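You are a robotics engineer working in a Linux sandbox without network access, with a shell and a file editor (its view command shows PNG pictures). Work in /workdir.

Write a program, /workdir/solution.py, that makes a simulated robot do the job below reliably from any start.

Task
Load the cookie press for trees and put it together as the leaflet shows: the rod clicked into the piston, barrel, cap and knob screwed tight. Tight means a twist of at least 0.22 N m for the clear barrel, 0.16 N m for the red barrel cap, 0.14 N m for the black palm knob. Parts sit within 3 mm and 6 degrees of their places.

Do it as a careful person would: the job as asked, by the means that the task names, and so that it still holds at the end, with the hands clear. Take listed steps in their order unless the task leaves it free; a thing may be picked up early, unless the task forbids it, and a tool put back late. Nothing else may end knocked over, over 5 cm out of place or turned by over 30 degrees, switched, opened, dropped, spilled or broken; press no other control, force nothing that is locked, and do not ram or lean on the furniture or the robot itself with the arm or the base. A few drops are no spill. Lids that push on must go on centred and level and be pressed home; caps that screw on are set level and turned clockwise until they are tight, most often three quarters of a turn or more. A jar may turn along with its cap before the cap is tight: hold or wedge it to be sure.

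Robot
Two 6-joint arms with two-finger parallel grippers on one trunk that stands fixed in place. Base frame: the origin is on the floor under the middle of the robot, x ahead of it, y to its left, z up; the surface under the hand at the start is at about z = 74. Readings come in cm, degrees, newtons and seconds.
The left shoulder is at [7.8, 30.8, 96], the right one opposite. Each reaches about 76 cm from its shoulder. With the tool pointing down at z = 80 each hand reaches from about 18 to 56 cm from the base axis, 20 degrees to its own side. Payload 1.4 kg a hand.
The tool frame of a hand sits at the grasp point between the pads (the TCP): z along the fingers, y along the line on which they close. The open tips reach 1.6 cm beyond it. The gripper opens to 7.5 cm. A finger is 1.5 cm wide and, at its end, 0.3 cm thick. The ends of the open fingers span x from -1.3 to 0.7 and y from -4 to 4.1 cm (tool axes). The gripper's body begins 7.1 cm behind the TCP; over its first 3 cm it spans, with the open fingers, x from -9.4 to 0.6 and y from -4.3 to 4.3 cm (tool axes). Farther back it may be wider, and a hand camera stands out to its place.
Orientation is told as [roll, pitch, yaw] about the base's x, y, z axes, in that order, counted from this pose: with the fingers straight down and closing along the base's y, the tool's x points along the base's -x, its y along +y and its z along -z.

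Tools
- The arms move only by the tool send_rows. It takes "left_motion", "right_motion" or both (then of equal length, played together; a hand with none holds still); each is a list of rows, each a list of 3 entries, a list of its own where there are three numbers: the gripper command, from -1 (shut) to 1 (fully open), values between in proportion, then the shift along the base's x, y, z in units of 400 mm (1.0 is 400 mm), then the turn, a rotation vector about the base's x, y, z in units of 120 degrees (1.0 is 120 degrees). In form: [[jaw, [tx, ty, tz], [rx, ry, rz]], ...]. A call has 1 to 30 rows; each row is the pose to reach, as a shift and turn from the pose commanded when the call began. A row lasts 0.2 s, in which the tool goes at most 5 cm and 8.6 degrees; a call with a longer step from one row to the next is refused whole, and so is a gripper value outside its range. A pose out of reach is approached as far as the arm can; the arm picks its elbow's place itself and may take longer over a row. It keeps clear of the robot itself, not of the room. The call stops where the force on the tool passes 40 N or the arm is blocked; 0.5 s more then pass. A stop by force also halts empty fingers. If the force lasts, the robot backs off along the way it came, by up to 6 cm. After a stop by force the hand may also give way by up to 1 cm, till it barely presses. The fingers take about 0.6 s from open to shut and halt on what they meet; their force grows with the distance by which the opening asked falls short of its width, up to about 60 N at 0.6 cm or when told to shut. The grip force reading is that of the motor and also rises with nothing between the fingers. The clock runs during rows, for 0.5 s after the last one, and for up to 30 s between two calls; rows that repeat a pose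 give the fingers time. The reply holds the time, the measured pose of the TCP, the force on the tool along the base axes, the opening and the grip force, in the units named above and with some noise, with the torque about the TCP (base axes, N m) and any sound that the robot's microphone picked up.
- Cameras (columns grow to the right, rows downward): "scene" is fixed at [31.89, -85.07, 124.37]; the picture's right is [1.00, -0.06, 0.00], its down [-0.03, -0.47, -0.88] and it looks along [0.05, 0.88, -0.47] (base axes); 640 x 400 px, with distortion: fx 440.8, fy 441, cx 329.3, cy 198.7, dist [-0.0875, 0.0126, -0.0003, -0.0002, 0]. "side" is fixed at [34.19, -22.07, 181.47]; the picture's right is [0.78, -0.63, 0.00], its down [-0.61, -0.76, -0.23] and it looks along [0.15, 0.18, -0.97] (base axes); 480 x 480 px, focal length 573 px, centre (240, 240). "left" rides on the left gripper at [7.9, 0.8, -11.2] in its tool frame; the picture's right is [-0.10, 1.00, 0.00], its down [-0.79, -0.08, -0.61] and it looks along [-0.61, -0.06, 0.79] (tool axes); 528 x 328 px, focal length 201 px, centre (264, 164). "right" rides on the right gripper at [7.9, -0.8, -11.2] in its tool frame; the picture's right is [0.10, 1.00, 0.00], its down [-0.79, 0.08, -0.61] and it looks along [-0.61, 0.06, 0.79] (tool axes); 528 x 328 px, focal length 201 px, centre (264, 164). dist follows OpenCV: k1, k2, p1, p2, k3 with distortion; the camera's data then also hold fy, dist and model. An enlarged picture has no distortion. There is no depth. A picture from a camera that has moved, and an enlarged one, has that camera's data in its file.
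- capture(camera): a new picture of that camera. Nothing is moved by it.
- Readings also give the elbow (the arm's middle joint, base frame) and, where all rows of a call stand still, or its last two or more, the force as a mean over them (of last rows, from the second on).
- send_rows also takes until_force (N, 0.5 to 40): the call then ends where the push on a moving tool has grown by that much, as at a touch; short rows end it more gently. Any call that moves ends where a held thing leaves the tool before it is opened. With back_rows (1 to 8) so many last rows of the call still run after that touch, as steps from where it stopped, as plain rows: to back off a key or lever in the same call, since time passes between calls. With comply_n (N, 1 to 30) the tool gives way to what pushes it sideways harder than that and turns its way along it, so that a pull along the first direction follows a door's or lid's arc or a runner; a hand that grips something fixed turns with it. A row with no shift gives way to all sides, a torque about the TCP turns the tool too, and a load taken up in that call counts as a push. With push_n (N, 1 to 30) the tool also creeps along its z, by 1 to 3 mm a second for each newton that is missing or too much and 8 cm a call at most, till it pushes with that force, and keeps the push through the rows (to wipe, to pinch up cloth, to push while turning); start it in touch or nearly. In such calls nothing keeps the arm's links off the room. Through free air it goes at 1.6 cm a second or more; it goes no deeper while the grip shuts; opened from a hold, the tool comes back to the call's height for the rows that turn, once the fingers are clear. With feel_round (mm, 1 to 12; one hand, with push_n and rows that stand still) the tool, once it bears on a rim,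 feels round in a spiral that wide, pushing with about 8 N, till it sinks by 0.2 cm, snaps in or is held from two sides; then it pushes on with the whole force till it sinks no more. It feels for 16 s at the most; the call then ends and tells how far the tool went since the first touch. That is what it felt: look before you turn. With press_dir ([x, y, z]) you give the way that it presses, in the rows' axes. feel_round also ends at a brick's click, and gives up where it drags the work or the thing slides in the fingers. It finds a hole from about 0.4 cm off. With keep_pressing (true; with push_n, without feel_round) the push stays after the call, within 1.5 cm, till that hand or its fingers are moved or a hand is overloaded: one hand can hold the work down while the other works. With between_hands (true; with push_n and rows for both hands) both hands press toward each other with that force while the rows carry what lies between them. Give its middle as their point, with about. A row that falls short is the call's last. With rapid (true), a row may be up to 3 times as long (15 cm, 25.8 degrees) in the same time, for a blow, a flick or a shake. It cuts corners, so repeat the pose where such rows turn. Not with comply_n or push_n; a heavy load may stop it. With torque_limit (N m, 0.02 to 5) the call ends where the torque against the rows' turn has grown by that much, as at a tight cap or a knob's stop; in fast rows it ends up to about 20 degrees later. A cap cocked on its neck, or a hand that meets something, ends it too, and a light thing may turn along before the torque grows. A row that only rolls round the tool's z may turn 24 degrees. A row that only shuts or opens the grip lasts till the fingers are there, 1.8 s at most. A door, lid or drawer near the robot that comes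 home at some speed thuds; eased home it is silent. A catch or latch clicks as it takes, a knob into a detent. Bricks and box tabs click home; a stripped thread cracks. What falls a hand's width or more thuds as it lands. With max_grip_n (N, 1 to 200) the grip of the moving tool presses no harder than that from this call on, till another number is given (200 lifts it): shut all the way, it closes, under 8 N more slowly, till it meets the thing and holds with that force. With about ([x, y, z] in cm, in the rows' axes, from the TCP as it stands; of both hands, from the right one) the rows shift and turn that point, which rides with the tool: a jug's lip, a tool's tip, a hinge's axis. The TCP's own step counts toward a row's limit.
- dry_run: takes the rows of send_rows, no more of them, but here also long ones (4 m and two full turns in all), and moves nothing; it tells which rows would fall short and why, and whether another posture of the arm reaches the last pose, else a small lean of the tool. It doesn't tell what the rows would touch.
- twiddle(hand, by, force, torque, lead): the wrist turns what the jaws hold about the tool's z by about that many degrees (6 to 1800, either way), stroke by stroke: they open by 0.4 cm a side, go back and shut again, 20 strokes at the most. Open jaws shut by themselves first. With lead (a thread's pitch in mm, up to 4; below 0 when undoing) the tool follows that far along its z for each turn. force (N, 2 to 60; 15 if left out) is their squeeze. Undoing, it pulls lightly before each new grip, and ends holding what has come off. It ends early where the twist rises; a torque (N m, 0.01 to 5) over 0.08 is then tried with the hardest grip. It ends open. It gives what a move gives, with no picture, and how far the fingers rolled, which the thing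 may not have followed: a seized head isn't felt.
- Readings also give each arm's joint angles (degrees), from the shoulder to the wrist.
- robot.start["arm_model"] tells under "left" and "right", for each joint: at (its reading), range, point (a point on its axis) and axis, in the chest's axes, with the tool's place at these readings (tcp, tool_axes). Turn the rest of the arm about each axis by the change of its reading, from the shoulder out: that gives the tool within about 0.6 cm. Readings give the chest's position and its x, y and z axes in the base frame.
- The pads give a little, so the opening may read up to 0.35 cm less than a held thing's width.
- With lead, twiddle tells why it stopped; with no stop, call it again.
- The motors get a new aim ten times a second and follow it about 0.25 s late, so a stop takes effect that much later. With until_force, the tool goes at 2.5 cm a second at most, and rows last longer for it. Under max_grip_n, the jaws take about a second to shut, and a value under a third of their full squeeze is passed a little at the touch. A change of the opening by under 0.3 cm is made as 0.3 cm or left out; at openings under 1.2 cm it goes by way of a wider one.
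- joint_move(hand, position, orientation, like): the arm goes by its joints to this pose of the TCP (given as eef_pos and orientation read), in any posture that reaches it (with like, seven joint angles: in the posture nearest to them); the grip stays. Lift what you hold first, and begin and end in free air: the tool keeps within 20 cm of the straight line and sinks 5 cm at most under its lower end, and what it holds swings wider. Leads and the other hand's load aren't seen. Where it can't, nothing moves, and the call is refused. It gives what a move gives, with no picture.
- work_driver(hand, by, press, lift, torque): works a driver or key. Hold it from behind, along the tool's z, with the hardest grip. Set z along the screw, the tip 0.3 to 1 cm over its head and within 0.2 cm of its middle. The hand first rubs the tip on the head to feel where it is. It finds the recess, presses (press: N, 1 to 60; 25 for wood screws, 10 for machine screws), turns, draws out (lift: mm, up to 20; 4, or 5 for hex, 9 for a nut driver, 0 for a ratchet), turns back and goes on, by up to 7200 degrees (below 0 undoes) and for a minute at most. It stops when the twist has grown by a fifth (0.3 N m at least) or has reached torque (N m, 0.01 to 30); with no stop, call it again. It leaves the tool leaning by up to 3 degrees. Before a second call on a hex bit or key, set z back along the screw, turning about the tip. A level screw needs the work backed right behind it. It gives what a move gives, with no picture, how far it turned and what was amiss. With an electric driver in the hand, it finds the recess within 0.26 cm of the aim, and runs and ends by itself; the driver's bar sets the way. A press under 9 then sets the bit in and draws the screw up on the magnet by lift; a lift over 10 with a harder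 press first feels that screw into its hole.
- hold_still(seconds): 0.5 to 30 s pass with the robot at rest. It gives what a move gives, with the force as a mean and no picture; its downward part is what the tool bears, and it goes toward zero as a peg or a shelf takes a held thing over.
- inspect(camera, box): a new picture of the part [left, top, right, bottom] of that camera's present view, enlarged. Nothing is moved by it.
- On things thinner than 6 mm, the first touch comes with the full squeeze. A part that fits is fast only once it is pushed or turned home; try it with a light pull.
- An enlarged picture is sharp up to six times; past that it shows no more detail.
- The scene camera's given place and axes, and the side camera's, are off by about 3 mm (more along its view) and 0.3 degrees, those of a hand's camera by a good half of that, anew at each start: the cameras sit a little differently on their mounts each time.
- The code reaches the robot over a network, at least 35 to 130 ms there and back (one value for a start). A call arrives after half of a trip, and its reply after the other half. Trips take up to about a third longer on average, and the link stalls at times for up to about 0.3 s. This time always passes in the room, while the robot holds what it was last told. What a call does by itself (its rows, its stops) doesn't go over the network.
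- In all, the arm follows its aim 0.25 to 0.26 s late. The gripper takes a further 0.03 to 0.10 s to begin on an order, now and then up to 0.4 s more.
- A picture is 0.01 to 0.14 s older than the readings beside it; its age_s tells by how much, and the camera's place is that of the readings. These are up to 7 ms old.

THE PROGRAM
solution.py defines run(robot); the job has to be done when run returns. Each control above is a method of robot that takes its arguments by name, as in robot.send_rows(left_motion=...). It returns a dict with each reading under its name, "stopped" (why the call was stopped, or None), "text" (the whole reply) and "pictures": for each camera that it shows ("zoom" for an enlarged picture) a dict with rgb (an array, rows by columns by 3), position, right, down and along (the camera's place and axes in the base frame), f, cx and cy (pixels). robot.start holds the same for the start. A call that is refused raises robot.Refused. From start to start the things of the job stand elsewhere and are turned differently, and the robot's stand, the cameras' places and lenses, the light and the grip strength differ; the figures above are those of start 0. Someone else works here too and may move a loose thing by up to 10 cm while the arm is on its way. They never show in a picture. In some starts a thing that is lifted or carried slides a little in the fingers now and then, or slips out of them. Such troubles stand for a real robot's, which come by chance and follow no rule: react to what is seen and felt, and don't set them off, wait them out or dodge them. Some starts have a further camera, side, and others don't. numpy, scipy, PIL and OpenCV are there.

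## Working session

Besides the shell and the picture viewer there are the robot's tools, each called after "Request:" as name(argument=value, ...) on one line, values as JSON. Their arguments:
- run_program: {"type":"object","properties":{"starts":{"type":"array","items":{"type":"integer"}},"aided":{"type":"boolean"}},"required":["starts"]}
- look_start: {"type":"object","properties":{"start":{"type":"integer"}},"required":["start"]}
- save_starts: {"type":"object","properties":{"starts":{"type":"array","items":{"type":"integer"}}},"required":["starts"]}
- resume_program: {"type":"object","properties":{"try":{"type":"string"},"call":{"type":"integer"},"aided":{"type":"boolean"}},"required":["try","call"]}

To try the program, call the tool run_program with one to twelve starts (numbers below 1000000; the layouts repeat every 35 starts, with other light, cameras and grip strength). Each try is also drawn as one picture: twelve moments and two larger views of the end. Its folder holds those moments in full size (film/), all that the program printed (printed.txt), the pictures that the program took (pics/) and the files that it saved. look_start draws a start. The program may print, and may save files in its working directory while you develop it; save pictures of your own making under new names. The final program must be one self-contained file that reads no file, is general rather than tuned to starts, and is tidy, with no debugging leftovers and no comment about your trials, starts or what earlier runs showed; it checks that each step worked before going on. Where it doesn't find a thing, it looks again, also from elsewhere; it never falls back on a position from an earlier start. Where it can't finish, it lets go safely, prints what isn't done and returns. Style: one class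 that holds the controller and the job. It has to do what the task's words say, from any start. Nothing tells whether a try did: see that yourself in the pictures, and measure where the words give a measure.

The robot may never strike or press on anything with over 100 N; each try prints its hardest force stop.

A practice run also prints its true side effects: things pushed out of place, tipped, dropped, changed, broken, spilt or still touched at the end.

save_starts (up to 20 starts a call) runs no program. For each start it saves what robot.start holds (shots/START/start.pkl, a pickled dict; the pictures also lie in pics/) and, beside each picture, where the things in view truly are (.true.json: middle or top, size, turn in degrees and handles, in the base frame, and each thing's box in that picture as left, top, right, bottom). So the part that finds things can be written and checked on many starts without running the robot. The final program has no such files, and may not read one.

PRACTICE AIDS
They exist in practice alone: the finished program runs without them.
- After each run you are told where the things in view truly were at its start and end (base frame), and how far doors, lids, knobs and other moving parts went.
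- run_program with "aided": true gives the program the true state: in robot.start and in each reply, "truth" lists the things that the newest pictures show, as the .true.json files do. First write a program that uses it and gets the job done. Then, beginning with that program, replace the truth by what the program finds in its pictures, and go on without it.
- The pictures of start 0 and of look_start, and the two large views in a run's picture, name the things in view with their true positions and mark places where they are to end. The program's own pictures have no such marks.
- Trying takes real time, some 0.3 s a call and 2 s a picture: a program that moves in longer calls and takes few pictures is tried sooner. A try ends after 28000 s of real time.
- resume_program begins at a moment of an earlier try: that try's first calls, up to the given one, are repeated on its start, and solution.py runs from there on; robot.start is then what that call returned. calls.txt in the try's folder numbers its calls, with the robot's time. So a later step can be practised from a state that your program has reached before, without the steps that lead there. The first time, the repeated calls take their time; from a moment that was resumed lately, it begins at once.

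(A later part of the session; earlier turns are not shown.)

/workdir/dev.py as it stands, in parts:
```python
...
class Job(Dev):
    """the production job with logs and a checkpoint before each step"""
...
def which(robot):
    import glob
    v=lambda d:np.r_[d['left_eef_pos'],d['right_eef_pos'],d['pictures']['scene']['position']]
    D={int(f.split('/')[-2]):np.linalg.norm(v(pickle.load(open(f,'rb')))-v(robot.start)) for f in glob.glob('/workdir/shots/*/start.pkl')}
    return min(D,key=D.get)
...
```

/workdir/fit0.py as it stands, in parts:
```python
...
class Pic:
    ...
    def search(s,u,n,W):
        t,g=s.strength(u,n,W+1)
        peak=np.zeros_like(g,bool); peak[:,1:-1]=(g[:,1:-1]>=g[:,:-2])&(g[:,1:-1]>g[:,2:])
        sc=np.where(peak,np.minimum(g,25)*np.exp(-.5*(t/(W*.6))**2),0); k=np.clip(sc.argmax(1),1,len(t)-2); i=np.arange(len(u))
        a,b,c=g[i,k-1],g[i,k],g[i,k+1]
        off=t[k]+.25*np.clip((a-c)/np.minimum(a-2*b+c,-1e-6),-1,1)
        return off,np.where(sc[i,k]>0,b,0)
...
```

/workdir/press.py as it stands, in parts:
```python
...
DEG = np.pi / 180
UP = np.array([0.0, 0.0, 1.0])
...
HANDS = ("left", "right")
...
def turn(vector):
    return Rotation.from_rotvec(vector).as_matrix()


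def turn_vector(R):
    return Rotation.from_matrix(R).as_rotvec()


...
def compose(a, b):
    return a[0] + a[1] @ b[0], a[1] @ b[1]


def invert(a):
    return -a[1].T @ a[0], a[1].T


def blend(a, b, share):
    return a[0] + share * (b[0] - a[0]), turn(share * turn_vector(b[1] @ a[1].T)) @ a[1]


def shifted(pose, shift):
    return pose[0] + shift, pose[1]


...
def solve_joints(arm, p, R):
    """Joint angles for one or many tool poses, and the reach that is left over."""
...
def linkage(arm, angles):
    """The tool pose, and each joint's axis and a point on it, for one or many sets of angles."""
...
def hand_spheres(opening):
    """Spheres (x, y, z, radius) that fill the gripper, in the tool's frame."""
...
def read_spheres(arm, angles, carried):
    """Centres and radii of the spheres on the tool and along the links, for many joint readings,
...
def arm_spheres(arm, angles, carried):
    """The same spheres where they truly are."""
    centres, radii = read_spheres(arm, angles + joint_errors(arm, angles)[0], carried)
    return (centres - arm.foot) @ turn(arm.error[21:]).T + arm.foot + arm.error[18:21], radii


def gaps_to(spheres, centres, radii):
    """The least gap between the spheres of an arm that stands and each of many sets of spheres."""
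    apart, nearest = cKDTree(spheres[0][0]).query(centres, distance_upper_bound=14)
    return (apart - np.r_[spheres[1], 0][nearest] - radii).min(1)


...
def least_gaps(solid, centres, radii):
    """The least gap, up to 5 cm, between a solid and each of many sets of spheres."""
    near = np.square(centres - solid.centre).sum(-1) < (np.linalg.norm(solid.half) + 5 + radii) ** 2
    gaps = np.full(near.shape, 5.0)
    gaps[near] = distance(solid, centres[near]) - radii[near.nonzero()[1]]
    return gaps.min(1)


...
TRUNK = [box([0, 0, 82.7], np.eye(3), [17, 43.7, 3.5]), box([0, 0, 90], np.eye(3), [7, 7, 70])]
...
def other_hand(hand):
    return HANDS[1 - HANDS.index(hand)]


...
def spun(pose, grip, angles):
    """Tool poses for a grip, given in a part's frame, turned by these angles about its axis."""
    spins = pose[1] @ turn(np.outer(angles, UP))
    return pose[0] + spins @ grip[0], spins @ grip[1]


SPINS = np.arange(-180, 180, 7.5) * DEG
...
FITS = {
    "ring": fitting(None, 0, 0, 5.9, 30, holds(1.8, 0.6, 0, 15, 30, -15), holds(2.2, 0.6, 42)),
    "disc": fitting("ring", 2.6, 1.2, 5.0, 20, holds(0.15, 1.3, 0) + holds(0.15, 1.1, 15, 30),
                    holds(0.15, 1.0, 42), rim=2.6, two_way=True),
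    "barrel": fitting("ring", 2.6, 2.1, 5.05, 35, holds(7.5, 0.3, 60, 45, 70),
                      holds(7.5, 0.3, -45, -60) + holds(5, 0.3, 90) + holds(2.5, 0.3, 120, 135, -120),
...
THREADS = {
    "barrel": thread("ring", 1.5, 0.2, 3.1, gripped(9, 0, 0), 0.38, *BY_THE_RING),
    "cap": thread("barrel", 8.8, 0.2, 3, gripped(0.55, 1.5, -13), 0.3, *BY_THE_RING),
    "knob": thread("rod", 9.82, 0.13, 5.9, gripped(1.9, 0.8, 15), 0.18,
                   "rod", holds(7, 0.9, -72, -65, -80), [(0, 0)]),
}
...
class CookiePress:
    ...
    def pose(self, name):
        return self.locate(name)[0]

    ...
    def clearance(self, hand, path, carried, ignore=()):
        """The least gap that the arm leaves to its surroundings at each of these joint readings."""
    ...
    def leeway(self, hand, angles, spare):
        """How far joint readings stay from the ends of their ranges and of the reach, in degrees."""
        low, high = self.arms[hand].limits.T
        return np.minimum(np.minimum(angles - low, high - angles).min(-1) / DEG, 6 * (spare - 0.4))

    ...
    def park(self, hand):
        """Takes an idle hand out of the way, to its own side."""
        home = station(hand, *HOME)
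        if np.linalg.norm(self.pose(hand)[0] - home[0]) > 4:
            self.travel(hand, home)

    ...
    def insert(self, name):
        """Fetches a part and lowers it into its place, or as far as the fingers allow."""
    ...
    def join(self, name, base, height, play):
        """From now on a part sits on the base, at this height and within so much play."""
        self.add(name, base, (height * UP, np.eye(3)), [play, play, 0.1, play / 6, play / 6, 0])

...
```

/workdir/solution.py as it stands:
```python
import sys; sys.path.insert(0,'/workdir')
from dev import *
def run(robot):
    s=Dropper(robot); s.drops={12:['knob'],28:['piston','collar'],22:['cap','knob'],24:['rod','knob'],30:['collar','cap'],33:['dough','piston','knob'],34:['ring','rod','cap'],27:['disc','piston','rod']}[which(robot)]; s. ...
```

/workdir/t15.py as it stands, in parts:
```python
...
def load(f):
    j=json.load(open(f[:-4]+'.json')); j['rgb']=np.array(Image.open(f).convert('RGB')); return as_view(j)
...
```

```bash
cd /workdir; grep -n "LAST\|TROUBLE" runs/044_start27/log.txt | cut -c1-200; n=$(grep -n "LAST barrel" runs/044_start27/log.txt | head -1 | cut -d: -f1); sed -n "$n,\$p" runs/044_start27/log.txt | cut -c1-210 | head -70
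```

```text
126:TROUBLE the disc slipped out of the left hand | mind_load:1106 < play:1075 < play:114 < follow:1120 < follow:144 < travel:1229 < bring:1539 < insert:1737 < drop_in:1788
241:TROUBLE the barrel is the wrong way up | mind_ends:2010 < mind_ends:106 < set_on_thread:2018 < screw_on:2054
389:LAST barrel right arc [-112.5  120. ] last [-112.5  -37.5] hoist [0.  0.  9.5] helper spin 112
436:TROUBLE the left hand shut to 0.0 cm instead of 5.9 | clasp:1478 < steady:1945 < last_stroke:1988 < last_stroke:112 < screw_on:2067
469:TROUBLE the left arm finds no free way | route:1224 < travel:1229 < park:1238 < release:1998 < stand_stack:1966 < recover:2106 < stand_back:2143
LAST barrel right arc [-112.5  120. ] last [-112.5  -37.5] hoist [0.  0.  9.5] helper spin 112
REGRIP barrel right -38
#260 t341 send r n3 j-1.00 d[0.46 2.01 2.64]  p [27.46, 3.68, 85.52] F [-0.8, -1.9, 0.4] T [0.02, -0.04, 0.02] w 5.04 g 51.0  
#261 t342 send r n2 j0.88 d[0. 0. 0.]  p [27.48, 3.67, 85.52] F [-0.8, -0.9, 0.7] T [-0.01, 0.03, 0.01] w 7.04 g 0.0  
  @262 right barrel sup 0.80 sur 4 m1.0 sh0.9 d[-0.39 -0.5  -0.09] r[-0.13  0.06  1.23] barrel c[27.18  1.57 80.51] tilt 0.3 true [28.1, 1.6, 80.5] tilt 0 yaw -148.0 0.11s
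#263 t345 send r n9 j0.88 d[-0.49 -0.02 -0.38]  p [27.02, 3.33, 84.74] F [-0.9, -1.1, -0.4] T [0.04, 0.01, -0.04] w 7.04 g 0.0  
  @264 right barrel sup 0.80 sur 1 m1.0 sh0.9 d[-0.14 -0.08  0.  ] r[-0.04  0.25 -0.07] barrel c[27.14  1.53 80.51] tilt 0.4 true [28.1, 1.6, 80.5] tilt 0 yaw -148.0 0.11s
  @265 right ring sup 0.55 sur 2 m1.0 sh0.7 d[ 0.03 -0.01  0.04] r[ 0.06 -0.02  0.08] ring c[27.1   1.55 75.36] tilt 0.3 true [28.1, 1.6, 75.3] tilt 0 yaw -81.0 0.08s
#266 t346 send r n2 j0.88 d[-0.07  0.35  0.39]  p [26.97, 3.63, 85.08] F [-3.4, -3.2, 0.3] T [0.02, -0.03, 0.01] w 7.04 g 0.1  
#267 t348 send r n2 j-1.00 d[0. 0. 0.] {'max_grip_n': 60} p [26.96, 3.62, 85.09] F [0.6, -0.1, 0.4] T [-0.01, 0.02, -0.01] w 4.99 g 50.8  
  YAWS barrel y-148.0 z75.5 xy[28.1, 1.6]| ring y-81.0 z74.0 xy[28.1, 1.6]| est h 1.42
#268 t350 send r n7 j-1.00 d[ 0.03 -0.13  9.51]  p [27.02, 3.55, 93.83] F [-0.2, -0.9, -2.7] T [0.04, -0.02, 0.03] w 4.99 g 50.8  
  @269 right ring sup 0.59 sur 1 m1.0 sh0.7 d[ 0.08 -0.1  -0.01] r[-0.09 -0.13  0.01] ring c[27.07  1.46 84.13] tilt 0.9 true [28.1, 1.7, 84.0] tilt 1 yaw -81.0 0.09s
  @270 right barrel sup 0.79 sur 1 m1.0 sh0.8 d[-0.02  0.    0.04] r[ 0.02  0.05 -0.02] barrel c[27.13  1.49 89.28] tilt 0.8 true [28.1, 1.7, 89.2] tilt 1 yaw -148.0 0.11s
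  @271 right ring sup 0.58 sur 0 m1.0 sh0.7 d[ 0.   -0.   -0.01] r[ 0.02  0.01 -0.02] ring c[27.06  1.47 84.15] tilt 1.0 true [28.1, 1.7, 84.0] tilt 1 yaw -81.0 0.09s
  @272 scene ring sup 0.77 sur 3 m1.0 sh0.9 d[ 0.09  0.09 -0.12] r[ 0.09 -0.34 -0.04] ring c[27.14  1.56 84.04] tilt 0.7 true [28.1, 1.7, 84.0] tilt 0 yaw -81.0 0.10s
#273 t352 send r n2 j-1.00 d[-0.14 -0.09  0.78]  p [26.97, 3.53, 94.66] F [1.1, 0.8, -1.8] T [0.03, 0.02, 0.01] w 4.99 g 50.8  
#274 t353 send l n2 j1.00 d[0. 0. 0.]  p [26.2, 37.98, 106.28] F [-0.2, -0.4, -1.0] T [-0.01, -0.01, -0.01] w 7.5 g 0.1  
#275 t357 send l n17 j1.00 d[  4.36 -31.49 -20.13]  p [30.75, 6.58, 86.39] F [-3.1, 0.3, 2.5] T [-0.08, -0.04, 0.01] w 7.5 g 0.0  
  @276 left  ring sup 0.57 sur 2 m1.0 sh1.0 d[-0.21 -0.18  0.14] r[-0.02  0.1  -0.13] ring c[27.13  1.55 84.84] tilt 0.0 true [28.1, 1.7, 84.8] tilt 0 yaw -81.0 0.10s
  @277 left  barrel sup 0.77 sur 5 m1.0 sh0.4 d[ 0.02  0.03 -0.04] r[-0.27 -0.17 -0.15] barrel c[27.14  1.54 89.93] tilt 0.1 true [28.1, 1.7, 90.0] tilt 0 yaw -148.0 0.08s
#278 t359 send l n4 j1.00 d[-1.33 -2.27 -0.57]  p [29.34, 4.55, 85.42] F [2.4, 0.0, -1.8] T [0.04, 0.01, 0.0] w 7.5 g 0.1  
  @279 left  ring sup 0.55 sur 1 m1.0 sh0.9 d[-0.01 -0.04  0.04] r[ 0.05 -0.   -0.01] ring c[27.12  1.55 84.85] tilt 0.1 true [28.1, 1.7, 84.8] tilt 0 yaw -81.0 0.10s
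  @280 left  barrel sup 0.78 sur 2 m1.0 sh0.4 d[ 0.    0.02 -0.  ] r[-0.25 -0.13  0.01] barrel c[27.13  1.54 89.92] tilt 0.1 true [28.0, 1.7, 90.0] tilt 0 yaw -148.0 0.08s
#281 t360 send l n4 j1.00 d[-1.1  -2.44 -0.17]  p [29.34, 4.56, 85.41] F [0.7, 0.1, -0.8] T [0.05, 0.02, -0.02] w 7.5 g 0.1  {'left hand out of reach, approached as far as the arm can': 'row 1 (row 1: the arm w
SHORT []
#282 t361 send l n3 j1.00 d[-1.28 -2.45 -0.3 ]  p [29.34, 4.56, 85.41] F [1.5, 0.4, -1.1] T [0.02, -0.03, -0.03] w 7.5 g 0.1  {'left hand out of reach, approached as far as the arm can': 'row 1 (row 1: the arm 
SHORT []
#283 t362 send l n3 j1.00 d[-1.28 -2.45 -0.3 ]  p [29.34, 4.56, 85.41] F [0.3, 1.2, -1.0] T [0.0, 0.01, -0.02] w 7.5 g 0.1  {'left hand out of reach, approached as far as the arm can': 'row 1 (row 1: the arm wo
SHORT []
#284 t363 send l n3 j1.00 d[-1.28 -2.45 -0.3 ]  p [29.34, 4.56, 85.41] F [1.2, 0.0, -0.6] T [-0.02, 0.03, -0.03] w 7.5 g 0.0  {'left hand out of reach, approached as far as the arm can': 'row 1 (row 1: the arm 
SHORT []
#285 t364 send l n3 j1.00 d[-1.28 -2.45 -0.3 ]  p [29.34, 4.56, 85.41] F [1.1, 1.2, -1.2] T [0.01, 0.01, -0.03] w 7.5 g 0.1  {'left hand out of reach, approached as far as the arm can': 'row 1 (row 1: the arm w
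SHORT []
#286 t364 send l n3 j1.00 d[-1.28 -2.45 -0.3 ]  p [29.34, 4.56, 85.41] F [1.1, -0.1, -0.2] T [-0.01, -0.01, 0.02] w 7.5 g 0.0  {'left hand out of reach, approached as far as the arm can': 'row 1 (row 1: the arm
SHORT []
#287 t365 send l n3 j1.00 d[-1.28 -2.45 -0.3 ]  p [29.33, 4.55, 85.41] F [0.8, -1.2, -0.5] T [0.04, 0.02, -0.02] w 7.5 g 0.0  {'left hand out of reach, approached as far as the arm can': 'row 1 (row 1: the arm 
SHORT []
#288 t366 send l n3 j1.00 d[-1.27 -2.44 -0.3 ]  p [29.33, 4.55, 85.41] F [1.1, 0.8, -0.8] T [0.02, 0.02, -0.03] w 7.5 g 0.0  {'left hand out of reach, approached as far as the arm can': 'row 1 (row 1: the arm w
SHORT []
#289 t367 send l n3 j1.00 d[-1.27 -2.44 -0.3 ]  p [29.33, 4.55, 85.42] F [1.1, 0.4, -0.6] T [-0.01, -0.02, -0.03] w 7.5 g 0.1  {'left hand out of reach, approached as far as the arm can': 'row 1 (row 1: the arm
SHORT []
#290 t368 send l n3 j1.00 d[-1.27 -2.44 -0.31]  p [29.33, 4.55, 85.42] F [0.5, 0.0, -0.3] T [0.0, 0.02, -0.02] w 7.5 g 0.1  {'left hand out of reach, approached as far as the arm can': 'row 1 (row 1: the arm wo
SHORT []
#291 t369 send l n3 j1.00 d[-1.27 -2.44 -0.31]  p [29.33, 4.55, 85.42] F [1.4, 1.0, -0.8] T [0.03, 0.03, -0.01] w 7.5 g 0.0  {'left hand out of reach, approached as far as the arm can': 'row 1 (row 1: the arm w
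SHORT []
#292 t370 send l n2 j-1.00 d[0. 0. 0.] {'max_grip_n': 60} p [29.49, 4.5, 85.51] F [0.9, 1.2, 0.0] T [0.02, 0.02, 0.01] w 0.0 g 37.5  
TROUBLE the left hand shut to 0.0 cm instead of 5.9 | clasp:1478 < steady:1945 < last_stroke:1988 < last_stroke:112 < screw_on:2067
#293 t371 send l n2 j-1.00 d[ 0.28  0.34 -0.16]  p [29.76, 4.72, 85.59] F [-2.6, 0.0, 0.2] T [-0.01, -0.04, 0.01] w 0.0 g 37.3  
#294 t372 send r n2 j-1.00 d[-0.12 -0.64 -0.85]  p [26.64, 2.85, 94.39] F [0.2, -0.3, -0.5] T [0.0, 0.0, 0.04] w 4.99 g 50.7  
#295 t374 send l n2 j-0.33 d[0. 0. 0.]  p [29.71, 4.74, 85.58] F [-1.1, -0.5, 1.0] T [0.01, 0.0, -0.04] w 2.51 g 0.1  
#296 t376 send l n12 j-0.33 d[ 0.1  -0.01 19.66]  p [29.2, 5.25, 95.89] F [-0.5, 1.6, -4.5] T [-0.02, -0.11, -0.01] w 2.51 g 0.0  {'left hand out of reach, approached as far as the arm can': 'row 8 (row 8: the 
SHORT []
#297 t377 send l n7 j-0.33 d[ 0.08 -0.02  9.58]  p [29.19, 5.22, 95.9] F [0.4, 0.3, -4.6] T [0.04, -0.1, -0.11] w 2.53 g 1.3  {'left hand out of reach, approached as far as the arm can': 'row 1 (row 1: the arm 
SHORT []
#298 t378 send r n2 j-1.00 d[-0.23 -0.44  0.11]  p [26.26, 2.55, 94.86] F [-2.1, -2.5, 0.2] T [0.13, -0.06, -0.05] w 4.99 g 51.6  
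#299 t379 send l n7 j-0.33 d[ 0.08 -0.02  9.57]  p [29.19, 5.26, 95.96] F [-2.4, 1.4, -6.0] T [-0.05, -0.02, -0.02] w 2.51 g 0.5  {'left hand out of reach, approached as far as the arm can': 'row 1 (row 1: the 
SHORT []
#300 t380 send l n3 j-0.33 d[-0.61  0.54 -2.24]  p [29.26, 5.33, 95.85] F [-3.6, -1.9, 0.3] T [0.03, -0.01, -0.02] w 2.51 g 0.2  
#301 t382 send l n2 j0.34 d[0. 0. 0.]  p [29.19, 5.32, 95.9] F [-0.4, 0.8, 0.0] T [0.02, -0.04, -0.02] w 5.02 g 0.0  
#302 t384 send l n7 j0.34 d[ 0.09 -0.02  9.63]  p [29.87, 6.26, 100.07] F [3.5, 2.2, -14.3] T [-0.47, 0.77, 0.13] w 4.97 g 0.0  {'left hand out of reach, approached as far as the arm can': 'row 7 (row 7: the ar
SHORT []
#303 t385 send l n6 j0.34 d[ 0.06 -0.01  7.87]  p [29.87, 6.26, 100.08] F [5.0, 3.4, -14.1] T [-0.5, 0.77, 0.12] w 4.97 g 0.1  {'left hand out of reach, approached as far as the arm can': 'row 1 (row 1: the arm
SHORT []
#304 t386 send r n3 j-1.00 d[0.41 1.13 3.45]  p [26.78, 3.81, 99.25] F [-2.8, -3.0, 5.0] T [0.52, -0.72, -0.02] w 4.99 g 50.9  
#305 t387 send l n6 j0.34 d[ 0.07 -0.02  8.03]  p [30.04, 6.22, 103.25] F [4.0, 3.6, -12.5] T [-0.39, 0.73, 0.18] w 4.97 g 0.0  {'left hand out of reach, approached as far as the arm can': 'row 3 (row 3: the ar
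SHORT []
#306 t388 send l n14 j0.34 d[-3.57 31.97  2.92]  p [30.29, 7.73, 103.13] F [5.0, 0.7, -11.6] T [-0.15, 0.7, 0.01] w 4.99 g 0.0  {'left hand out of reach, approached as far as the arm can': 'row 2 (row 2: joint 
SHORT []
#307 t390 send l n4 j0.34 d[ 0.84  0.88 -4.9 ]  p [30.54, 8.22, 101.09] F [4.4, -0.3, -4.8] T [-0.12, 0.4, -0.04] w 4.99 g 0.1  
```

```bash
cd /workdir; ls runs/044_start27 runs/044_start27/film; cat runs/044_start27/printed.txt; cat res.py
```

```text
runs/044_start27:
calls.txt
ck_0.pkl
ck_1.pkl
ck_2.pkl
ck_3.pkl
ck_4.pkl
film
film.png
log.txt
ov
pics
printed.txt
solution.py

runs/044_start27/film:
00_0s.png
01_21s.png
02_44s.png
03_68s.png
04_91s.png
05_107s.png
06_136s.png
07_164s.png
08_213s.png
09_277s.png
10_346s.png
11_410s.png
Trouble with 'lay the tree disc into the ring': the disc slipped out of the left hand
Trouble with 'screw the barrel tight': the barrel is the wrong way up
Trouble with 'screw the barrel tight': the left hand shut to 0.0 cm instead of 5.9
Trouble with 'screw the barrel tight': the left arm finds no free way
Trouble with 'screw the barrel tight': the left arm was stopped on its way
Trouble with 'screw the barrel tight': the left arm finds no free way
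Trouble with 'screw the barrel tight': the left arm finds no free way
Trouble with 'screw the barrel tight': the left arm finds no free way
Trouble with 'screw the barrel tight': the left arm finds no free way
Trouble with 'clear the hands': the left arm finds no free way
Trouble with 'clear the hands': the left arm finds no free way
Trouble with 'clear the hands': the left arm finds no free way
Trouble with 'clear the hands': the left arm finds no free way
Trouble with 'clear the hands': the left arm finds no free way
Trouble with 'clear the hands': the left arm finds no free way
Trouble with 'clear the hands': the left arm finds no free way
Trouble with 'clear the hands': the left arm finds no free way
Not done: screw the barrel tight; load the dough; put the piston in; click the rod into the piston; screw the cap tight; slide the collar on; screw the knob tight
import sys
run,k,until=sys.argv[1:4]; extra=sys.argv[4] if len(sys.argv)>4 else ''
open('/workdir/solution.py','w').write('''import sys; sys.path.insert(0,'/workdir')
from dev import *
def run(robot):
    s=Job.resume(robot,'/workdir/runs/%s/ck_%s.pkl'); s.until=%s
    for k,v in dict(unproven={},random=np.random.default_rng(0),variety=0,site=s.pose('ring')[0] if 'ring' in s.frames else None).items(): s.__dict__.setdefault(k,v)
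    %s
    s.main()
'''%(run,k,until,extra))
import re
print(re.search(r'CHECKPOINT %s call \d+'%k,open('/workdir/runs/%s/log.txt'%run).read())[0])
```

```bash
cd /workdir; grep -n "^#281\|^#296\|^#302\|^#306" runs/044_start27/log.txt | cut -c150-520; grep -h -o "out of reach, approached[^}]*" runs/04[0-4]*/log.txt runs/03[5-9]*/log.txt | sed 's/[0-9.]\+/N/g' | sort | uniq -c | sort -rn | head -20
```

```text
each, approached as far as the arm can': 'row 1 (row 1: the arm would meet the other arm; short by 0.5 cm and 0.0 degrees)'}
 of reach, approached as far as the arm can': 'row 8 (row 8: the arm would meet the other arm; short by 1.4 cm and 3.0 degrees)'}
f reach, approached as far as the arm can': 'row 7 (row 7: the arm would meet the other arm; short by 0.7 cm and 2.0 degrees)'}
f reach, approached as far as the arm can': 'row 2 (row 2: joint 4 at its end (1 is at the shoulder); short by 1.1 cm and 3.0 degrees)'}
     47 out of reach, approached as far as the arm can': "row N (row N: the arm would meet the robot's body; short by N cm and N degrees)"
     20 out of reach, approached as far as the arm can': 'row N (row N: the arm would meet the other arm; short by N cm and N degrees)'
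      1 out of reach, approached as far as the arm can': 'row N (row N: joint N at its end (N is at the shoulder); short by N cm and N degrees)'
```

View /workdir/runs/044_start27/film/11_410s.png

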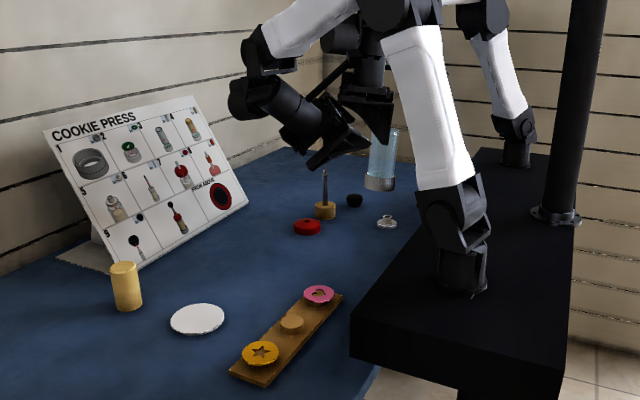

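```bash
cd /workdir; grep -n "LAST\|TIGHTEN\|TROUBLE.*tight" runs/044_start22/log.txt | cut -c1-160; grep -B3 "^SHORT" runs/044_start22/log.txt | grep "^#" | cut -c1-130,200-330; grep -l "meet the other arm" runs/*/log.txt | tr '\n' ' '; cat dr5.py | head -50
```

```text
283:LAST barrel right arc [-112.5  120. ] last [ 82.5 120. ] hoist [0.  0.  9.5] helper spin 105
313:TIGHTEN barrel
317:TIGHTENED barrel False
335:TROUBLE the barrel is not tight yet | screw_on:2075
358:LAST barrel right arc [-112.5  120. ] last [ 45. 120.] hoist [0.  0.  9.5] helper spin 105
386:TIGHTEN barrel
391:TIGHTENED barrel False
414:TROUBLE the barrel is not tight yet | screw_on:2075
454:LAST barrel left arc [-112.5  120. ] last [ 45. 120.] hoist [ 0.  0. 12.] helper spin -120
482:TIGHTEN barrel
486:TIGHTENED barrel True
838:LAST cap right arc [-120.   127.5] last [ 82.5 127.5] hoist [0.  0.  7.5] helper spin 105
867:TIGHTEN cap
873:TIGHTENED cap False
896:TROUBLE the cap is not tight yet | screw_on:2075
921:LAST cap right arc [-120.   127.5] last [-120.   -52.5] hoist [0.  0.  9.5] helper spin 112
950:TIGHTEN cap
953:TIGHTENED cap True
#210 t282 send r n3 j-1.00 d[-0.35  0.02 -0.27]  p [26.53, -4.27, 94.02] F [0.3, -1.4, -2.2] T [-0.02, -0.01, 0.06] w 5.04 g 57.1 
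#211 t283 send r n3 j-1.00 d[-0.11  0.06 -0.02]  p [26.54, -4.26, 94.01] F [-0.5, -1.5, -2.1] T [0.06, -0.07, -0.01] w 5.04 g 56.42 (row 2: the arm would meet the other arm; short by 0.0 cm and 4.0 degrees)'}
#274 t363 send r n3 j-1.00 d[-0.27 -0.34 -0.25]  p [25.59, -3.69, 93.95] F [-0.1, 2.4, -2.0] T [-0.03, -0.1, 0.23] w 5.04 g 56.2  
#275 t364 send r n3 j-1.00 d[-0.08 -0.03 -0.12]  p [25.38, -3.55, 93.84] F [2.3, 2.0, -1.2] T [-0.08, -0.04, 0.47] w 5.04 g 56.6  
#276 t366 send r n3 j-1.00 d[-0.21  0.14 -0.11]  p [25.42, -3.59, 93.82] F [0.6, -0.8, -1.4] T [-0.03, -0.09, 0.15] w 5.04 g 56.8  (row 3: the arm would meet the other arm; short by 0.0 cm and 4.0 degrees)'}
#320 t425 send l n24 j-1.00 d[-1.47  0.68 -3.66]  p [24.79, -6.04, 84.22] F [1.8, -2.5, 11.7] T [0.17, 0.26, 0.1] w 5.0 g 57.2  
#321 t426 send l n3 j-1.00 d[-0.31  0.32  0.02]  p [24.79, -6.04, 84.21] F [0.6, -1.2, 11.8] T [0.19, 0.27, 0.09] w 5.0 g 57.4  {'w 1: the arm would meet the robot's body; short by 0.2 cm and 7.0 degrees)"}
#621 t808 send r n3 j-1.00 d[-0.15  0.08 -0.17]  p [25.76, -4.78, 93.46] F [-1.6, -5.4, -2.2] T [0.22, -0.21, 0.28] w 5.88 g 56.6 
#622 t810 send r n3 j-1.00 d[ 0.07  0.03 -0.09]  p [25.73, -4.67, 93.37] F [0.1, -1.9, -1.9] T [0.08, -0.11, 0.25] w 5.88 g 57.2  
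#623 t811 send r n3 j-1.00 d[-0.03  0.11 -0.09]  p [25.76, -4.56, 93.36] F [-0.2, 0.1, -1.6] T [0.09, -0.11, 0.16] w 5.88 g 56.7  (row 3: the arm would meet the other arm; short by 0.1 cm and 4.0 degrees)'}
runs/044_start22/log.txt runs/044_start27/log.txt from dr3 import *
hs0=hand_spheres(7.5)
cam=(hs0[:,2]<-11.9)&(hs0[:,0]>=0); wrist=(hs0[:,3]>3)
base=hs0[~cam&~wrist]; finger=np.arange(len(base))>=30
names='X Z0 Z1 Y wx wr lr pr pz mr cx cz cr'.split()
def model(D,v,detail=False):
    X,Z0,Z1,Y,wx,wr,lr,pr,pz,mr,cx,cz,cr=v
    hs=np.vstack([base,[(wx,0,z,wr) for z in (-11.5,-14,-16.6,-19)],[(cx,0,cz,cr)],[(x,0,-12,.5) for x in (0,2,4,6)]])
    c=D.p[:,None]+hs[:,:3]@D.R.transpose(0,2,1); r=hs[:,3]
    _,sh,el,kn,w,_=np.moveaxis(D.J,1,0)
    links=np.stack([kn+t*(w-kn) for t in (0,.5,1)]+[w+6.5*D.ax[:,4]],1)
    c=np.concatenate([c,links],1); r=np.r_[r,[lr]*3,mr]
    solids=[box([0,0,(Z0+Z1)/2],np.eye(3),[X,Y,(Z1-Z0)/2])]+[box([6,y,pz],np.eye(3),[pr,9]) for y in (-30,30)]+[box([0,0,90],np.eye(3),[3,3,70])]
    G=np.stack([distance(b,c)-r for b in solids],1)
    return (G,hs) if detail else G.min((1,2))
def res(v): return np.r_[model(E,v),np.minimum(model(F,v),0),np.maximum(model(H,v),0),(v-v0)*.05]
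v0=np.array([16.7,79.5,85.5,43.5,-4.4,2.5,3,6,94,2.5,8.9,-11.3,1.3])
best_=None
for k in range(4):
    f=least_squares(res,v0+.3*np.random.default_rng(k).normal(size=len(v0))*(k>0),loss='cauchy',f_scale=.3,diff_step=1e-3,max_nfev=40)
    print(k,round(f.cost,2),f.x)
    if best_ is None or f.cost<best_.cost: best_=f
v=best_.x; print(dict(zip(names,v.round(1).tolist()))); e=model(E,v); print(np.percentile(e,[0,5,25,50,75,95,100])); print('free viol',np.sort(model(F,v))[:14]); print('hit viol',np.sort(model(H,v))[-14:])
G,hs=model(E,v,True)
for k in np.argsort(-abs(e))[:12]:
    b,j=np.unravel_index(G[k].argmin(),G[k].shape); print('%.1f'%e[k],b,hs[j,:3].round(0) if j<len(hs) else j-len(hs),E.p[k].round(0),E.R[k][:,2],E.R[k][:,0],E.side[k])
```

```bash
cd /workdir; cat dr.py | head -40; cat dr3.py; head -c 600 runs/044_start27/calls.txt
```

```text
from dev import *
import re,collections
S=[]; why=collections.Counter()
for k in (22,27):
    out,arms,chest=pickle.load(open('runs/040_start%d/dry.pkl'%k,'rb'))
    for o in out:
        m=re.search(r'short: row ([\d, ]+) \(row (\d+): (.*?); short by ([\d.]+) cm',o['text'])
        rows=[int(v) for v in m[1].split(',')] if m else []
        if m: why[m[3]]+=1
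        if 12 in rows or 13 in rows and 11 in rows: continue
        late=[r for r in rows if r>12]; first=late[0] if late else None
        P=o['poses']; free=P[(first-2) if first else -1]; hit=P[first-1] if first else None
        exact=None
        if first and int(m[2])==first:
            if 'body' not in m[3]: hit=None
            else: exact=(hit[0]+[float(m[4]),0,0],hit[1])
        S.append(Record(hand=o['hand'],arm=arms[o['hand']],jaw=o['jaw'],free=free,hit=hit,exact=exact,k=k))
if __name__=='__main__':
    print(why,len(S),sum(s.exact is not None for s in S),arms['left'].foot,chest)
    import matplotlib; matplotlib.use('Agg'); import matplotlib.pyplot as plt
    f,ax=plt.subplots(1,3,figsize=(18,6))
    V=[s for s in S if s.hit is not None and s.free[1][2,2]<-.985]
    yaw=np.array([np.degrees(np.arctan2(s.free[1][1,0]*(1 if s.hand=='left' else -1),-s.free[1][0,0])) for s in V]); x=np.array([s.exact[0][0] if s.exact else s.free[0][0]-1 for s in V]); z=np.array([s.free[0][2] for s in V]); y=np.array([abs(s.free[0][1]) for s in V])
    plt.colorbar(ax[0].scatter(yaw,x,c=z,cmap='jet')); plt.colorbar(ax[1].scatter(z,x,c=abs(yaw),cmap='jet')); plt.colorbar(ax[2].scatter(y,x,c=z,cmap='jet')); plt.tight_layout(); plt.savefig('v/m.png',dpi=80)
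from dr import *
from scipy.optimize import least_squares
def pts(s,pose):
    a=s.arm; ang=solve_joints(a,*pose)[0]; ch=linkage(a,ang); return ch
E_=[(s,pts(s,s.exact)) for s in S if s.exact is not None]
F_=[(s,pts(s,s.free)) for s in S]; H_=[(s,pts(s,s.hit)) for s in S if s.hit is not None and s.exact is None]
def pack(L): return Record(p=np.array([c.p for _,c in L]),R=np.array([c.R for _,c in L]),J=np.array([c.points for _,c in L]),ax=np.array([c.axes for _,c in L]),jaw=np.array([s.jaw for s,_ in L]),side=np.array([1 if s.hand=='left' else -1 for s,_ in L]))
E,F,H=pack(E_),pack(F_),pack(H_)
def gaps(D,hs,solids):
    c=D.p[:,None]+hs[:,:3]@D.R.transpose(0,2,1); r=hs[:,3]
    _,sh,el,kn,wr,_=np.moveaxis(D.J,1,0)
    links=np.stack([el+t*(kn-el) for t in np.linspace(0,1,6)]+[wr+6.5*D.ax[:,4]],1)
    c=np.concatenate([c,links],1); r=np.r_[r,[4.3]*7]
    G=np.stack([distance(b,c)-r for b in solids],1)
    return G
if __name__=='__main__':
    hs=hand_spheres(7.5); G=gaps(E,hs,TRUNK+PEDESTALS); g=G.min((1,2)); print(np.percentile(g,[0,5,25,50,75,95,100]))
    import collections
    T=collections.defaultdict(list)
    for k in range(len(g)):
        b,j=np.unravel_index(G[k].argmin(),G[k].shape); T[(b,tuple(hs[j,:3].round(0)) if j<len(hs) else j-len(hs))].append(round(g[k],1))
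    for k,v in sorted(T.items(),key=lambda kv:-len(kv[1]))[:34]: print(k[0],np.array(k[1]),len(v),np.array(sorted(v))[::max(1,len(v)//9)])
    for j in (1,0,-1): print(j,np.median(g[E.jaw==j]))
1 2.5 s send_rows
2 4.8 s send_rows
3 4.9 s capture
4 7.3 s inspect
5 7.9 s inspect
6 8.5 s inspect
7 9.1 s inspect
8 9.7 s inspect
9 10.3 s inspect
10 10.9 s inspect
11 13.3 s inspect
12 14.0 s inspect
13 14.7 s inspect
14 15.6 s inspect
15 16.9 s inspect
16 17.2 s inspect
17 20.0 s inspect
18 20.6 s inspect
19 22.8 s send_rows
20 22.9 s capture
21 24.5 s inspect
22 25.9 s inspect
23 26.2 s inspect
24 28.3 s send_rows
25 28.4 s capture
26 31.2 s send_rows
27 33.1 s send_rows
28 33.2 s capture
29 36.5 s send_rows
30 36.6 s capture
31 39.5 s send_rows
32 40.9 s send_rows
33 44.3 s send_rows
34 
```

```bash
cd /workdir; cat > solution.py <<'EOF'
import sys; sys.path.insert(0,'/workdir')
from dev import *
def run(robot):
    s=Job(robot); rng=np.random.default_rng(which(robot)); out=[]; t0=time.time()
    for h in HANDS: s.park(h)
    for a in s.arms.values(): a.error[:]=0
    cur={h:s.arms[h].read for h in HANDS}
    def row(h,pose,jaw): return [float(jaw),((pose[0]-cur[h][0])/40).tolist(),(turn_vector(pose[1]@cur[h][1].T)/(120*DEG)).tolist()]
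    def face(h,p): o=p-s.arms[h].foot; return p,turn(np.arctan2(o[1],o[0])*UP)
    while len(out)<260 and time.time()-t0<420:
        hand=HANDS[rng.integers(2)]; helper=other_hand(hand); name=['barrel','cap','knob'][rng.choice(3,p=[.4,.4,.2])]; sc=THREADS[name]
        site=np.array([rng.uniform(26,37),rng.uniform(-9,9),74+(0 if name=='knob' else rng.uniform(7.5,12))])
        top=site+UP*dict(barrel=1.5,cap=10.3,knob=19.7)[name]; low=site+UP*(9.9 if name=='knob' else 0)+rng.normal(size=3)*[1.5,1.5,.7]
        T=tuple(v[0] for v in spun(face(hand,top),sc.grip,[rng.uniform(-120,125)*DEG]))
        at,sp=solve_joints(s.arms[hand],*T)
        if s.leeway(hand,at,sp)<3 or s.clearance(hand,at[None],hand_spheres(5),[helper])<.5: continue
        hold=sc.steadying[rng.integers(len(sc.steadying))]; spin=rng.choice(SPINS); f=face(helper,low)
        P=[compose((f[0],f[1]@turn(spin*UP)),invert(shifted(hold,b*UP))) for b in np.arange(10,-5,-1.)]
        A,sp=solve_joints(s.arms[helper],np.array([p[0] for p in P]),np.array([p[1] for p in P]))
        if s.leeway(helper,A,sp)[:12].min()<3 or s.clearance(helper,A[:12],hand_spheres(7.5),[hand]).min()<.5: continue
        w=FITS[name].width; g=gaps_to(arm_spheres(s.arms[hand],at[None],hand_spheres(w)),*arm_spheres(s.arms[helper],A,hand_spheres(7.5)))
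        if g[0]<2.5 or g[:13].min()>2.5: continue
        side=np.array([0,1 if helper=='left' else -1,0])
        H=[cur[helper],cur[helper],shifted(P[0],12*side+[0,0,4])]+P; Tt=[blend(cur[hand],T,.5)]+[T]*(len(H)-1)
        try: r=robot.dry_run(**{hand+'_motion':[row(hand,p,2*w/7.5-1) for p in Tt],helper+'_motion':[row(helper,p,1) for p in H]})
        except robot.Refused as e: print(e); continue
        out.append(dict(hand=hand,name=name,T=T,P=P,w=w,text=r['text'],g=g))
    pickle.dump((out,s.arms),open('dry.pkl','wb')); print(len(out)); print(out[0]['text'][-600:]); print(out[1]['text'][-600:])
EOF
```

```text
(no output)
```

Request:
run_program(starts=[22,27])

```text
start 22: the program ran to its end; ended at 62 s after 262 calls; force stops 0; side effects: none; picture: runs/045_start22/film.png
truly, at the start (base frame, cm): foot ring middle [22.0, -3.3, 75.3], turned 173.0 degrees; green tree disc middle [29.4, 20.7, 76.3], turned -90.0 degrees; dough log middle [53.9, 20.6, 77.8], turned -19.0 degrees; white piston middle [55.7, -6.8, 75.1], turned 72.0 degrees; orange stop collar middle [45.9, -42.1, 75.2], turned 164.0 degrees; clear barrel middle [41.2, 6.3, 76.6], turned 162.0 degrees; steel rod middle [45.0, -22.0, 80.1], turned -90.0 degrees; red barrel cap middle [25.7, -25.3, 75.0], turned -117.0 degrees; black palm knob middle [38.6, -23.0, 75.4], turned -148.0 degrees; pink heart disc middle [29.0, 12.5, 76.3], turned -90.0 degrees; yellow star disc middle [29.0, 29.5, 76.3], turned -90.0 degrees; white coaster middle [44.0, 25.0, 74.3], turned -90.0 degrees
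truly, at the end (base frame, cm): foot ring middle [22.0, -3.3, 75.3], turned 173.0 degrees; green tree disc middle [29.4, 20.7, 76.3], turned -90.0 degrees; dough log middle [53.9, 20.6, 77.8], turned -19.0 degrees; white piston middle [55.7, -6.8, 75.1], turned 72.0 degrees; orange stop collar middle [45.9, -42.1, 75.2], turned 164.0 degrees; clear barrel middle [41.2, 6.3, 76.6], turned 162.0 degrees; steel rod middle [45.0, -22.0, 80.1], turned -90.0 degrees; red barrel cap middle [25.7, -25.3, 75.0], turned -117.0 degrees; black palm knob middle [38.6, -23.0, 75.4], turned -148.0 degrees; yellow star disc middle [29.0, 29.5, 76.3], turned -90.0 degrees; white coaster middle [44.0, 25.0, 74.3], turned -90.0 degrees; pink heart disc middle [29.0, 12.5, 76.3], turned -90.0 degrees
260
left hand would fall short: row 3, 17, 18 (row 3: joint 4 at its end (1 is at the shoulder); short by 14.2 cm and 68.0 degrees; another posture of the arm reaches the last pose)
right hand would fall short: row 3, 4, 18 (row 3: joint 4 at its end (1 is at the shoulder); short by 19.2 cm and 80.0 degrees; no clear posture reaches the last pose from here; it does with the tool turned by [-2.0, 4.0, 14.0] degrees about the base axes)

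start 27: the program ran to its end; ended at 61 s after 262 calls; force stops 0; side effects: none; picture: runs/045_start27/film.png
truly, at the start (base frame, cm): foot ring middle [22.6, 2.6, 75.3], turned -125.0 degrees; green tree disc middle [29.0, 36.2, 76.3], turned -93.0 degrees; dough log middle [57.1, 41.9, 77.8], turned -54.0 degrees; white piston middle [30.0, -8.5, 75.1], turned 33.0 degrees; orange stop collar middle [26.4, -23.1, 75.2], turned 13.0 degrees; clear barrel middle [50.3, 14.7, 76.6], turned -16.0 degrees; steel rod middle [45.0, -7.0, 80.1], turned -90.0 degrees; red barrel cap middle [45.1, 1.7, 75.0], turned 161.0 degrees; black palm knob middle [41.4, -16.2, 75.4], turned 12.0 degrees; pink heart disc middle [29.0, 27.5, 76.3], turned -90.0 degrees; yellow star disc middle [29.0, 44.5, 76.3], turned -90.0 degrees
truly, at the end (base frame, cm): foot ring middle [22.6, 2.6, 75.3], turned -125.0 degrees; green tree disc middle [29.0, 36.2, 76.3], turned -93.0 degrees; dough log middle [57.1, 41.9, 77.8], turned -54.0 degrees; white piston middle [30.0, -8.5, 75.1], turned 33.0 degrees; orange stop collar middle [26.4, -23.1, 75.2], turned 13.0 degrees; clear barrel middle [50.3, 14.7, 76.6], turned -16.0 degrees; steel rod middle [45.0, -7.0, 80.1], turned -90.0 degrees; red barrel cap middle [45.1, 1.7, 75.0], turned 161.0 degrees; black palm knob middle [41.4, -16.2, 75.4], turned 12.0 degrees; yellow star disc middle [29.0, 44.5, 76.3], turned -90.0 degrees; pink heart disc middle [29.0, 27.5, 76.3], turned -90.0 degrees; white coaster middle [44.0, 40.0, 74.3], turned -90.0 degrees
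260
right hand would fall short: row 3, 16, 17, 18 (row 3: joint 4 at its end (1 is at the shoulder); short by 17.5 cm and 65.0 degrees; no clear posture reaches the last pose from here; it does with the tool turned by [-2.0, 5.0, 14.0] degrees about the base axes)
right hand would fall short: row 3, 4 (row 3: joint 4 at its end (1 is at the shoulder); short by 9.9 cm and 82.0 degrees; another posture of the arm reaches the last pose)
```

```bash
cd /workdir; cat > aa.py <<'EOF'
from dev import *
import re,collections
S=[]
for k in (22,27):
    out,arms=pickle.load(open('runs/045_start%d/dry.pkl'%k,'rb'))
    for o in out:
        helper=other_hand(o['hand'])
        if o['hand']+' hand would fall' in o['text']: continue
        m=re.search(helper+r' hand would fall short: row ([\d, ]+) \(',o['text']); rows=[int(v)-4 for v in m[1].split(',')] if m else []
        late=[r for r in rows if r>=0]
        # skip the leading failures
        lead=0
        while lead in late: lead+=1
        late=[r for r in late if r>lead]
        if lead>8: continue
        A,sp=solve_joints(arms[helper],np.array([p[0] for p in o['P']]),np.array([p[1] for p in o['P']]))
        lo,hi=arms[helper].limits.T; ok=(np.minimum(A-lo,hi-A).min(1)>2*DEG)&(sp>1)
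        c,r=read_spheres(arms[helper],A,hand_spheres(7.5)); ok&=np.min([least_gaps(b,c,r) for b in TRUNK],0)>.8
        first=late[0] if late else None
        at=solve_joints(arms[o['hand']],*o['T'])[0]
        free=list(range(lead,first if first is not None else 15)); hit=first if first is not None and ok[first] else None
        S.append(Record(t=arms[o['hand']],at=at,w=o['w'],h=arms[helper],A=A,free=free,hit=hit,g=o['g'],name=o['name']))
if __name__=='__main__':
    print(len(S),sum(s.hit is not None for s in S))
    gh=np.array([s.g[s.hit] for s in S if s.hit is not None]); print('gap at first hit',np.percentile(gh,[0,10,25,50,75,90,95,100]))
    gf=np.array([s.g[s.free].min() for s in S]); print('least gap free',np.percentile(gf,[0,5,10,25,50,75]))
    T=collections.defaultdict(list)
    for s in S:
        if s.hit is None: continue
        h1,h2=hand_spheres(s.w),hand_spheres(7.5)
        c1,r1=read_spheres(s.t,s.at[None],h1); c2,r2=read_spheres(s.h,s.A[s.hit][None],h2)
        D=np.linalg.norm(c1[0][:,None]-c2[0],axis=2)-r1[:,None]-r2; i,j=np.unravel_index(D.argmin(),D.shape)
        def tag(i,h):
            if i>=len(h): return 'L%d'%(i-len(h))
            x,y,z,r=h[i]
            return 'wrist' if r>3 else 'cam' if z<-11 else 'palm' if z<-6 and i<30 else 'finger'
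        T[tuple(sorted((tag(i,h1),tag(j,h2))))].append(round(D.min(),1))
    for k,v in sorted(T.items(),key=lambda kv:-len(kv[1])): print(k,len(v),np.array(sorted(v))[::-max(1,len(v)//14)])
EOF
python aa.py
```

```text
514 147
gap at first hit [-2.24 -1.35  0.11  1.56  2.49  3.15  3.41  4.61]
least gap free [-2.63 -2.22 -2.09 -1.65 -0.56  1.  ]
('cam', 'finger') 93 [ 3.9  3.2  2.6  2.2  1.9  1.2  1.   1.   0.5  0.2 -0.2 -0.8 -1.1 -1.4 -1.8 -2.2]
('L1', 'L8') 39 [4.6 3.5 3.3 3.1 2.8 2.8 2.8 2.6 2.5 2.3 2.3 2.1 2.1 2.  1.9 1.8 1.7 1.2 0.9 0.4]
('L2', 'L8') 10 [3.  2.7 2.5 2.4 2.4 2.3 2.3 2.1 1.7 1. ]
('cam', 'palm') 3 [3.2 1.3 0.4]
('L0', 'L8') 1 [2.3]
('L4', 'finger') 1 [-0.5]
```

```bash
cd /workdir; cat > aa2.py <<'EOF'
from aa import *
from scipy.optimize import least_squares
def cls(h):
    return np.array([2 if r>3 else 3 if (z<-11 and x>8) else 4 if z<-11 else 1 if (z<-6 and i<30) else 0 for i,(x,y,z,r) in enumerate(h)]+list(range(5,14))+[14,15,16])
N='finger palm wrist cam mount F0 F1 F2 F3 F4 F5 U1 U2 motor knuckle-wrist wristc motor2'.split()
def sph(arm,A,h):
    c,r=read_spheres(arm,A,h); ch=linkage(arm,A); kn,w=ch.points[:,3],ch.points[:,4]
    return np.concatenate([c,((kn+w)/2)[:,None],w[:,None],(w-3*ch.axes[:,4])[:,None]],1),np.r_[r,3,3,3]
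def table(s,k):
    h1,h2=hand_spheres(s.w),hand_spheres(7.5); c1,r1=sph(s.t,s.at[None],h1); c2,r2=sph(s.h,s.A[k][None],h2)
    D=np.linalg.norm(c1[0][:,None]-c2[0],axis=2)-r1[:,None]-r2; a,b=cls(h1),cls(h2)
    return np.array([[D[a==i][:,b==j].min() for j in range(17)] for i in range(17)])
H=np.array([table(s,s.hit) for s in S if s.hit is not None]); F=np.array([np.min([table(s,k) for k in s.free[-6:]],0) for s in S])
pickle.dump((H,F),open('v/aa.pkl','wb'))
M=np.minimum(F.min(0),F.min(0).T); np.set_printoptions(precision=1,linewidth=200)
print('least free gap by class pair'); print('      ',' '.join('%5s'%n[:5] for n in N))
for n,r in zip(N,M): print('%6s'%n[:6],' '.join('%5.1f'%v if v<9 else '    .' for v in r))
Hs=np.minimum(H,H.transpose(0,2,1)); ex=Hs-M; flat=ex.reshape(len(H),-1); k=flat.argmin(1)
print('unexplained',np.sort(flat.min(1))[::-1][:30]); print(collections.Counter(tuple(sorted((N[i//17],N[i%17]))) for i,v in zip(k,flat.min(1)) if v<.3))
EOF
python aa2.py
```

```text
least free gap by class pair
       finge  palm wrist   cam mount    F0    F1    F2    F3    F4    F5    U1    U2 motor knuck wrist motor
finger   0.9  -0.0   2.5  -2.6  -1.5     .   7.4   3.3   0.7   0.1   0.9   8.4   7.9   3.7   4.1   6.3   6.9
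  palm  -0.0   6.1   8.0  -2.2  -0.0     .   6.0   2.3   0.8   0.7   2.0   7.2   7.1   4.9   5.5   8.4     .
 wrist   2.5   8.0     .   0.1   3.6   8.0   6.3   4.8   4.0   4.9   6.4   8.0     .     .     .     .     .
   cam  -2.6  -2.2   0.1   1.3   1.8   4.3   1.9  -0.9  -0.7   0.6   3.6   6.2     .   2.1   8.0   5.2   5.9
 mount  -1.5  -0.0   3.6   1.8   5.2   7.5   4.6   2.6   2.6   3.0   5.9     .     .   5.4     .   8.7     .
    F0     .     .   8.0   4.3   7.5     .     .     .     .     .   6.9     .     .   1.4   8.0   8.7     .
    F1   7.4   6.0   6.3   1.9   4.6     .     .     .     .     .   6.8     .     .   1.3   6.9   6.6   8.5
    F2   3.3   2.3   4.8  -0.9   2.6     .     .     .     .     .   8.0     .     .   1.2   7.1   5.6   7.7
    F3   0.7   0.8   4.0  -0.7   2.6     .     .     .     .     .     .     .     .   1.8   8.9   6.5   8.6
    F4   0.1   0.7   4.9   0.6   3.0     .     .     .     .     .     .     .     .   3.9     .   8.9     .
    F5   0.9   2.0   6.4   3.6   5.9   6.9   6.8   8.0     .     .     .     .     .   5.3     .     .     .
    U1   8.4   7.2   8.0   6.2     .     .     .     .     .     .     .     .     .   1.1     .   8.3     .
    U2   7.9   7.1     .     .     .     .     .     .     .     .     .     .     .   4.5     .     .     .
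 motor   3.7   4.9     .   2.1   5.4   1.4   1.3   1.2   1.8   3.9   5.3   1.1   4.5     .     .     .     .
knuckl   4.1   5.5     .   8.0     .   8.0   6.9   7.1   8.9     .     .     .     .     .     .     .     .
wristc   6.3   8.4     .   5.2   8.7   8.7   6.6   5.6   6.5   8.9     .   8.3     .     .     .     .     .
motor2   6.9     .     .   5.9     .     .   8.5   7.7   8.6     .     .     .     .     .     .     .     .
unexplained [2.9 2.7 2.6 2.6 2.5 2.4 2.4 2.4 2.3 2.3 2.3 2.1 2.1 2.1 2.  2.  2.  2.  1.9 1.9 1.9 1.9 1.9 1.9 1.8 1.8 1.8 1.8 1.8 1.8]
Counter({('F2', 'motor'): 8, ('F1', 'motor'): 3, ('F0', 'motor2'): 2, ('F3', 'motor'): 2, ('F0', 'F5'): 2, ('F2', 'U2'): 2, ('F4', 'finger'): 2, ('F0', 'palm'): 1, ('F0', 'mount'): 1, ('F3', 'palm'): 1, ('F0', 'motor'): 1, ('motor2', 'motor2'): 1, ('F3', 'U1'): 1, ('F3', 'F5'): 1})
```

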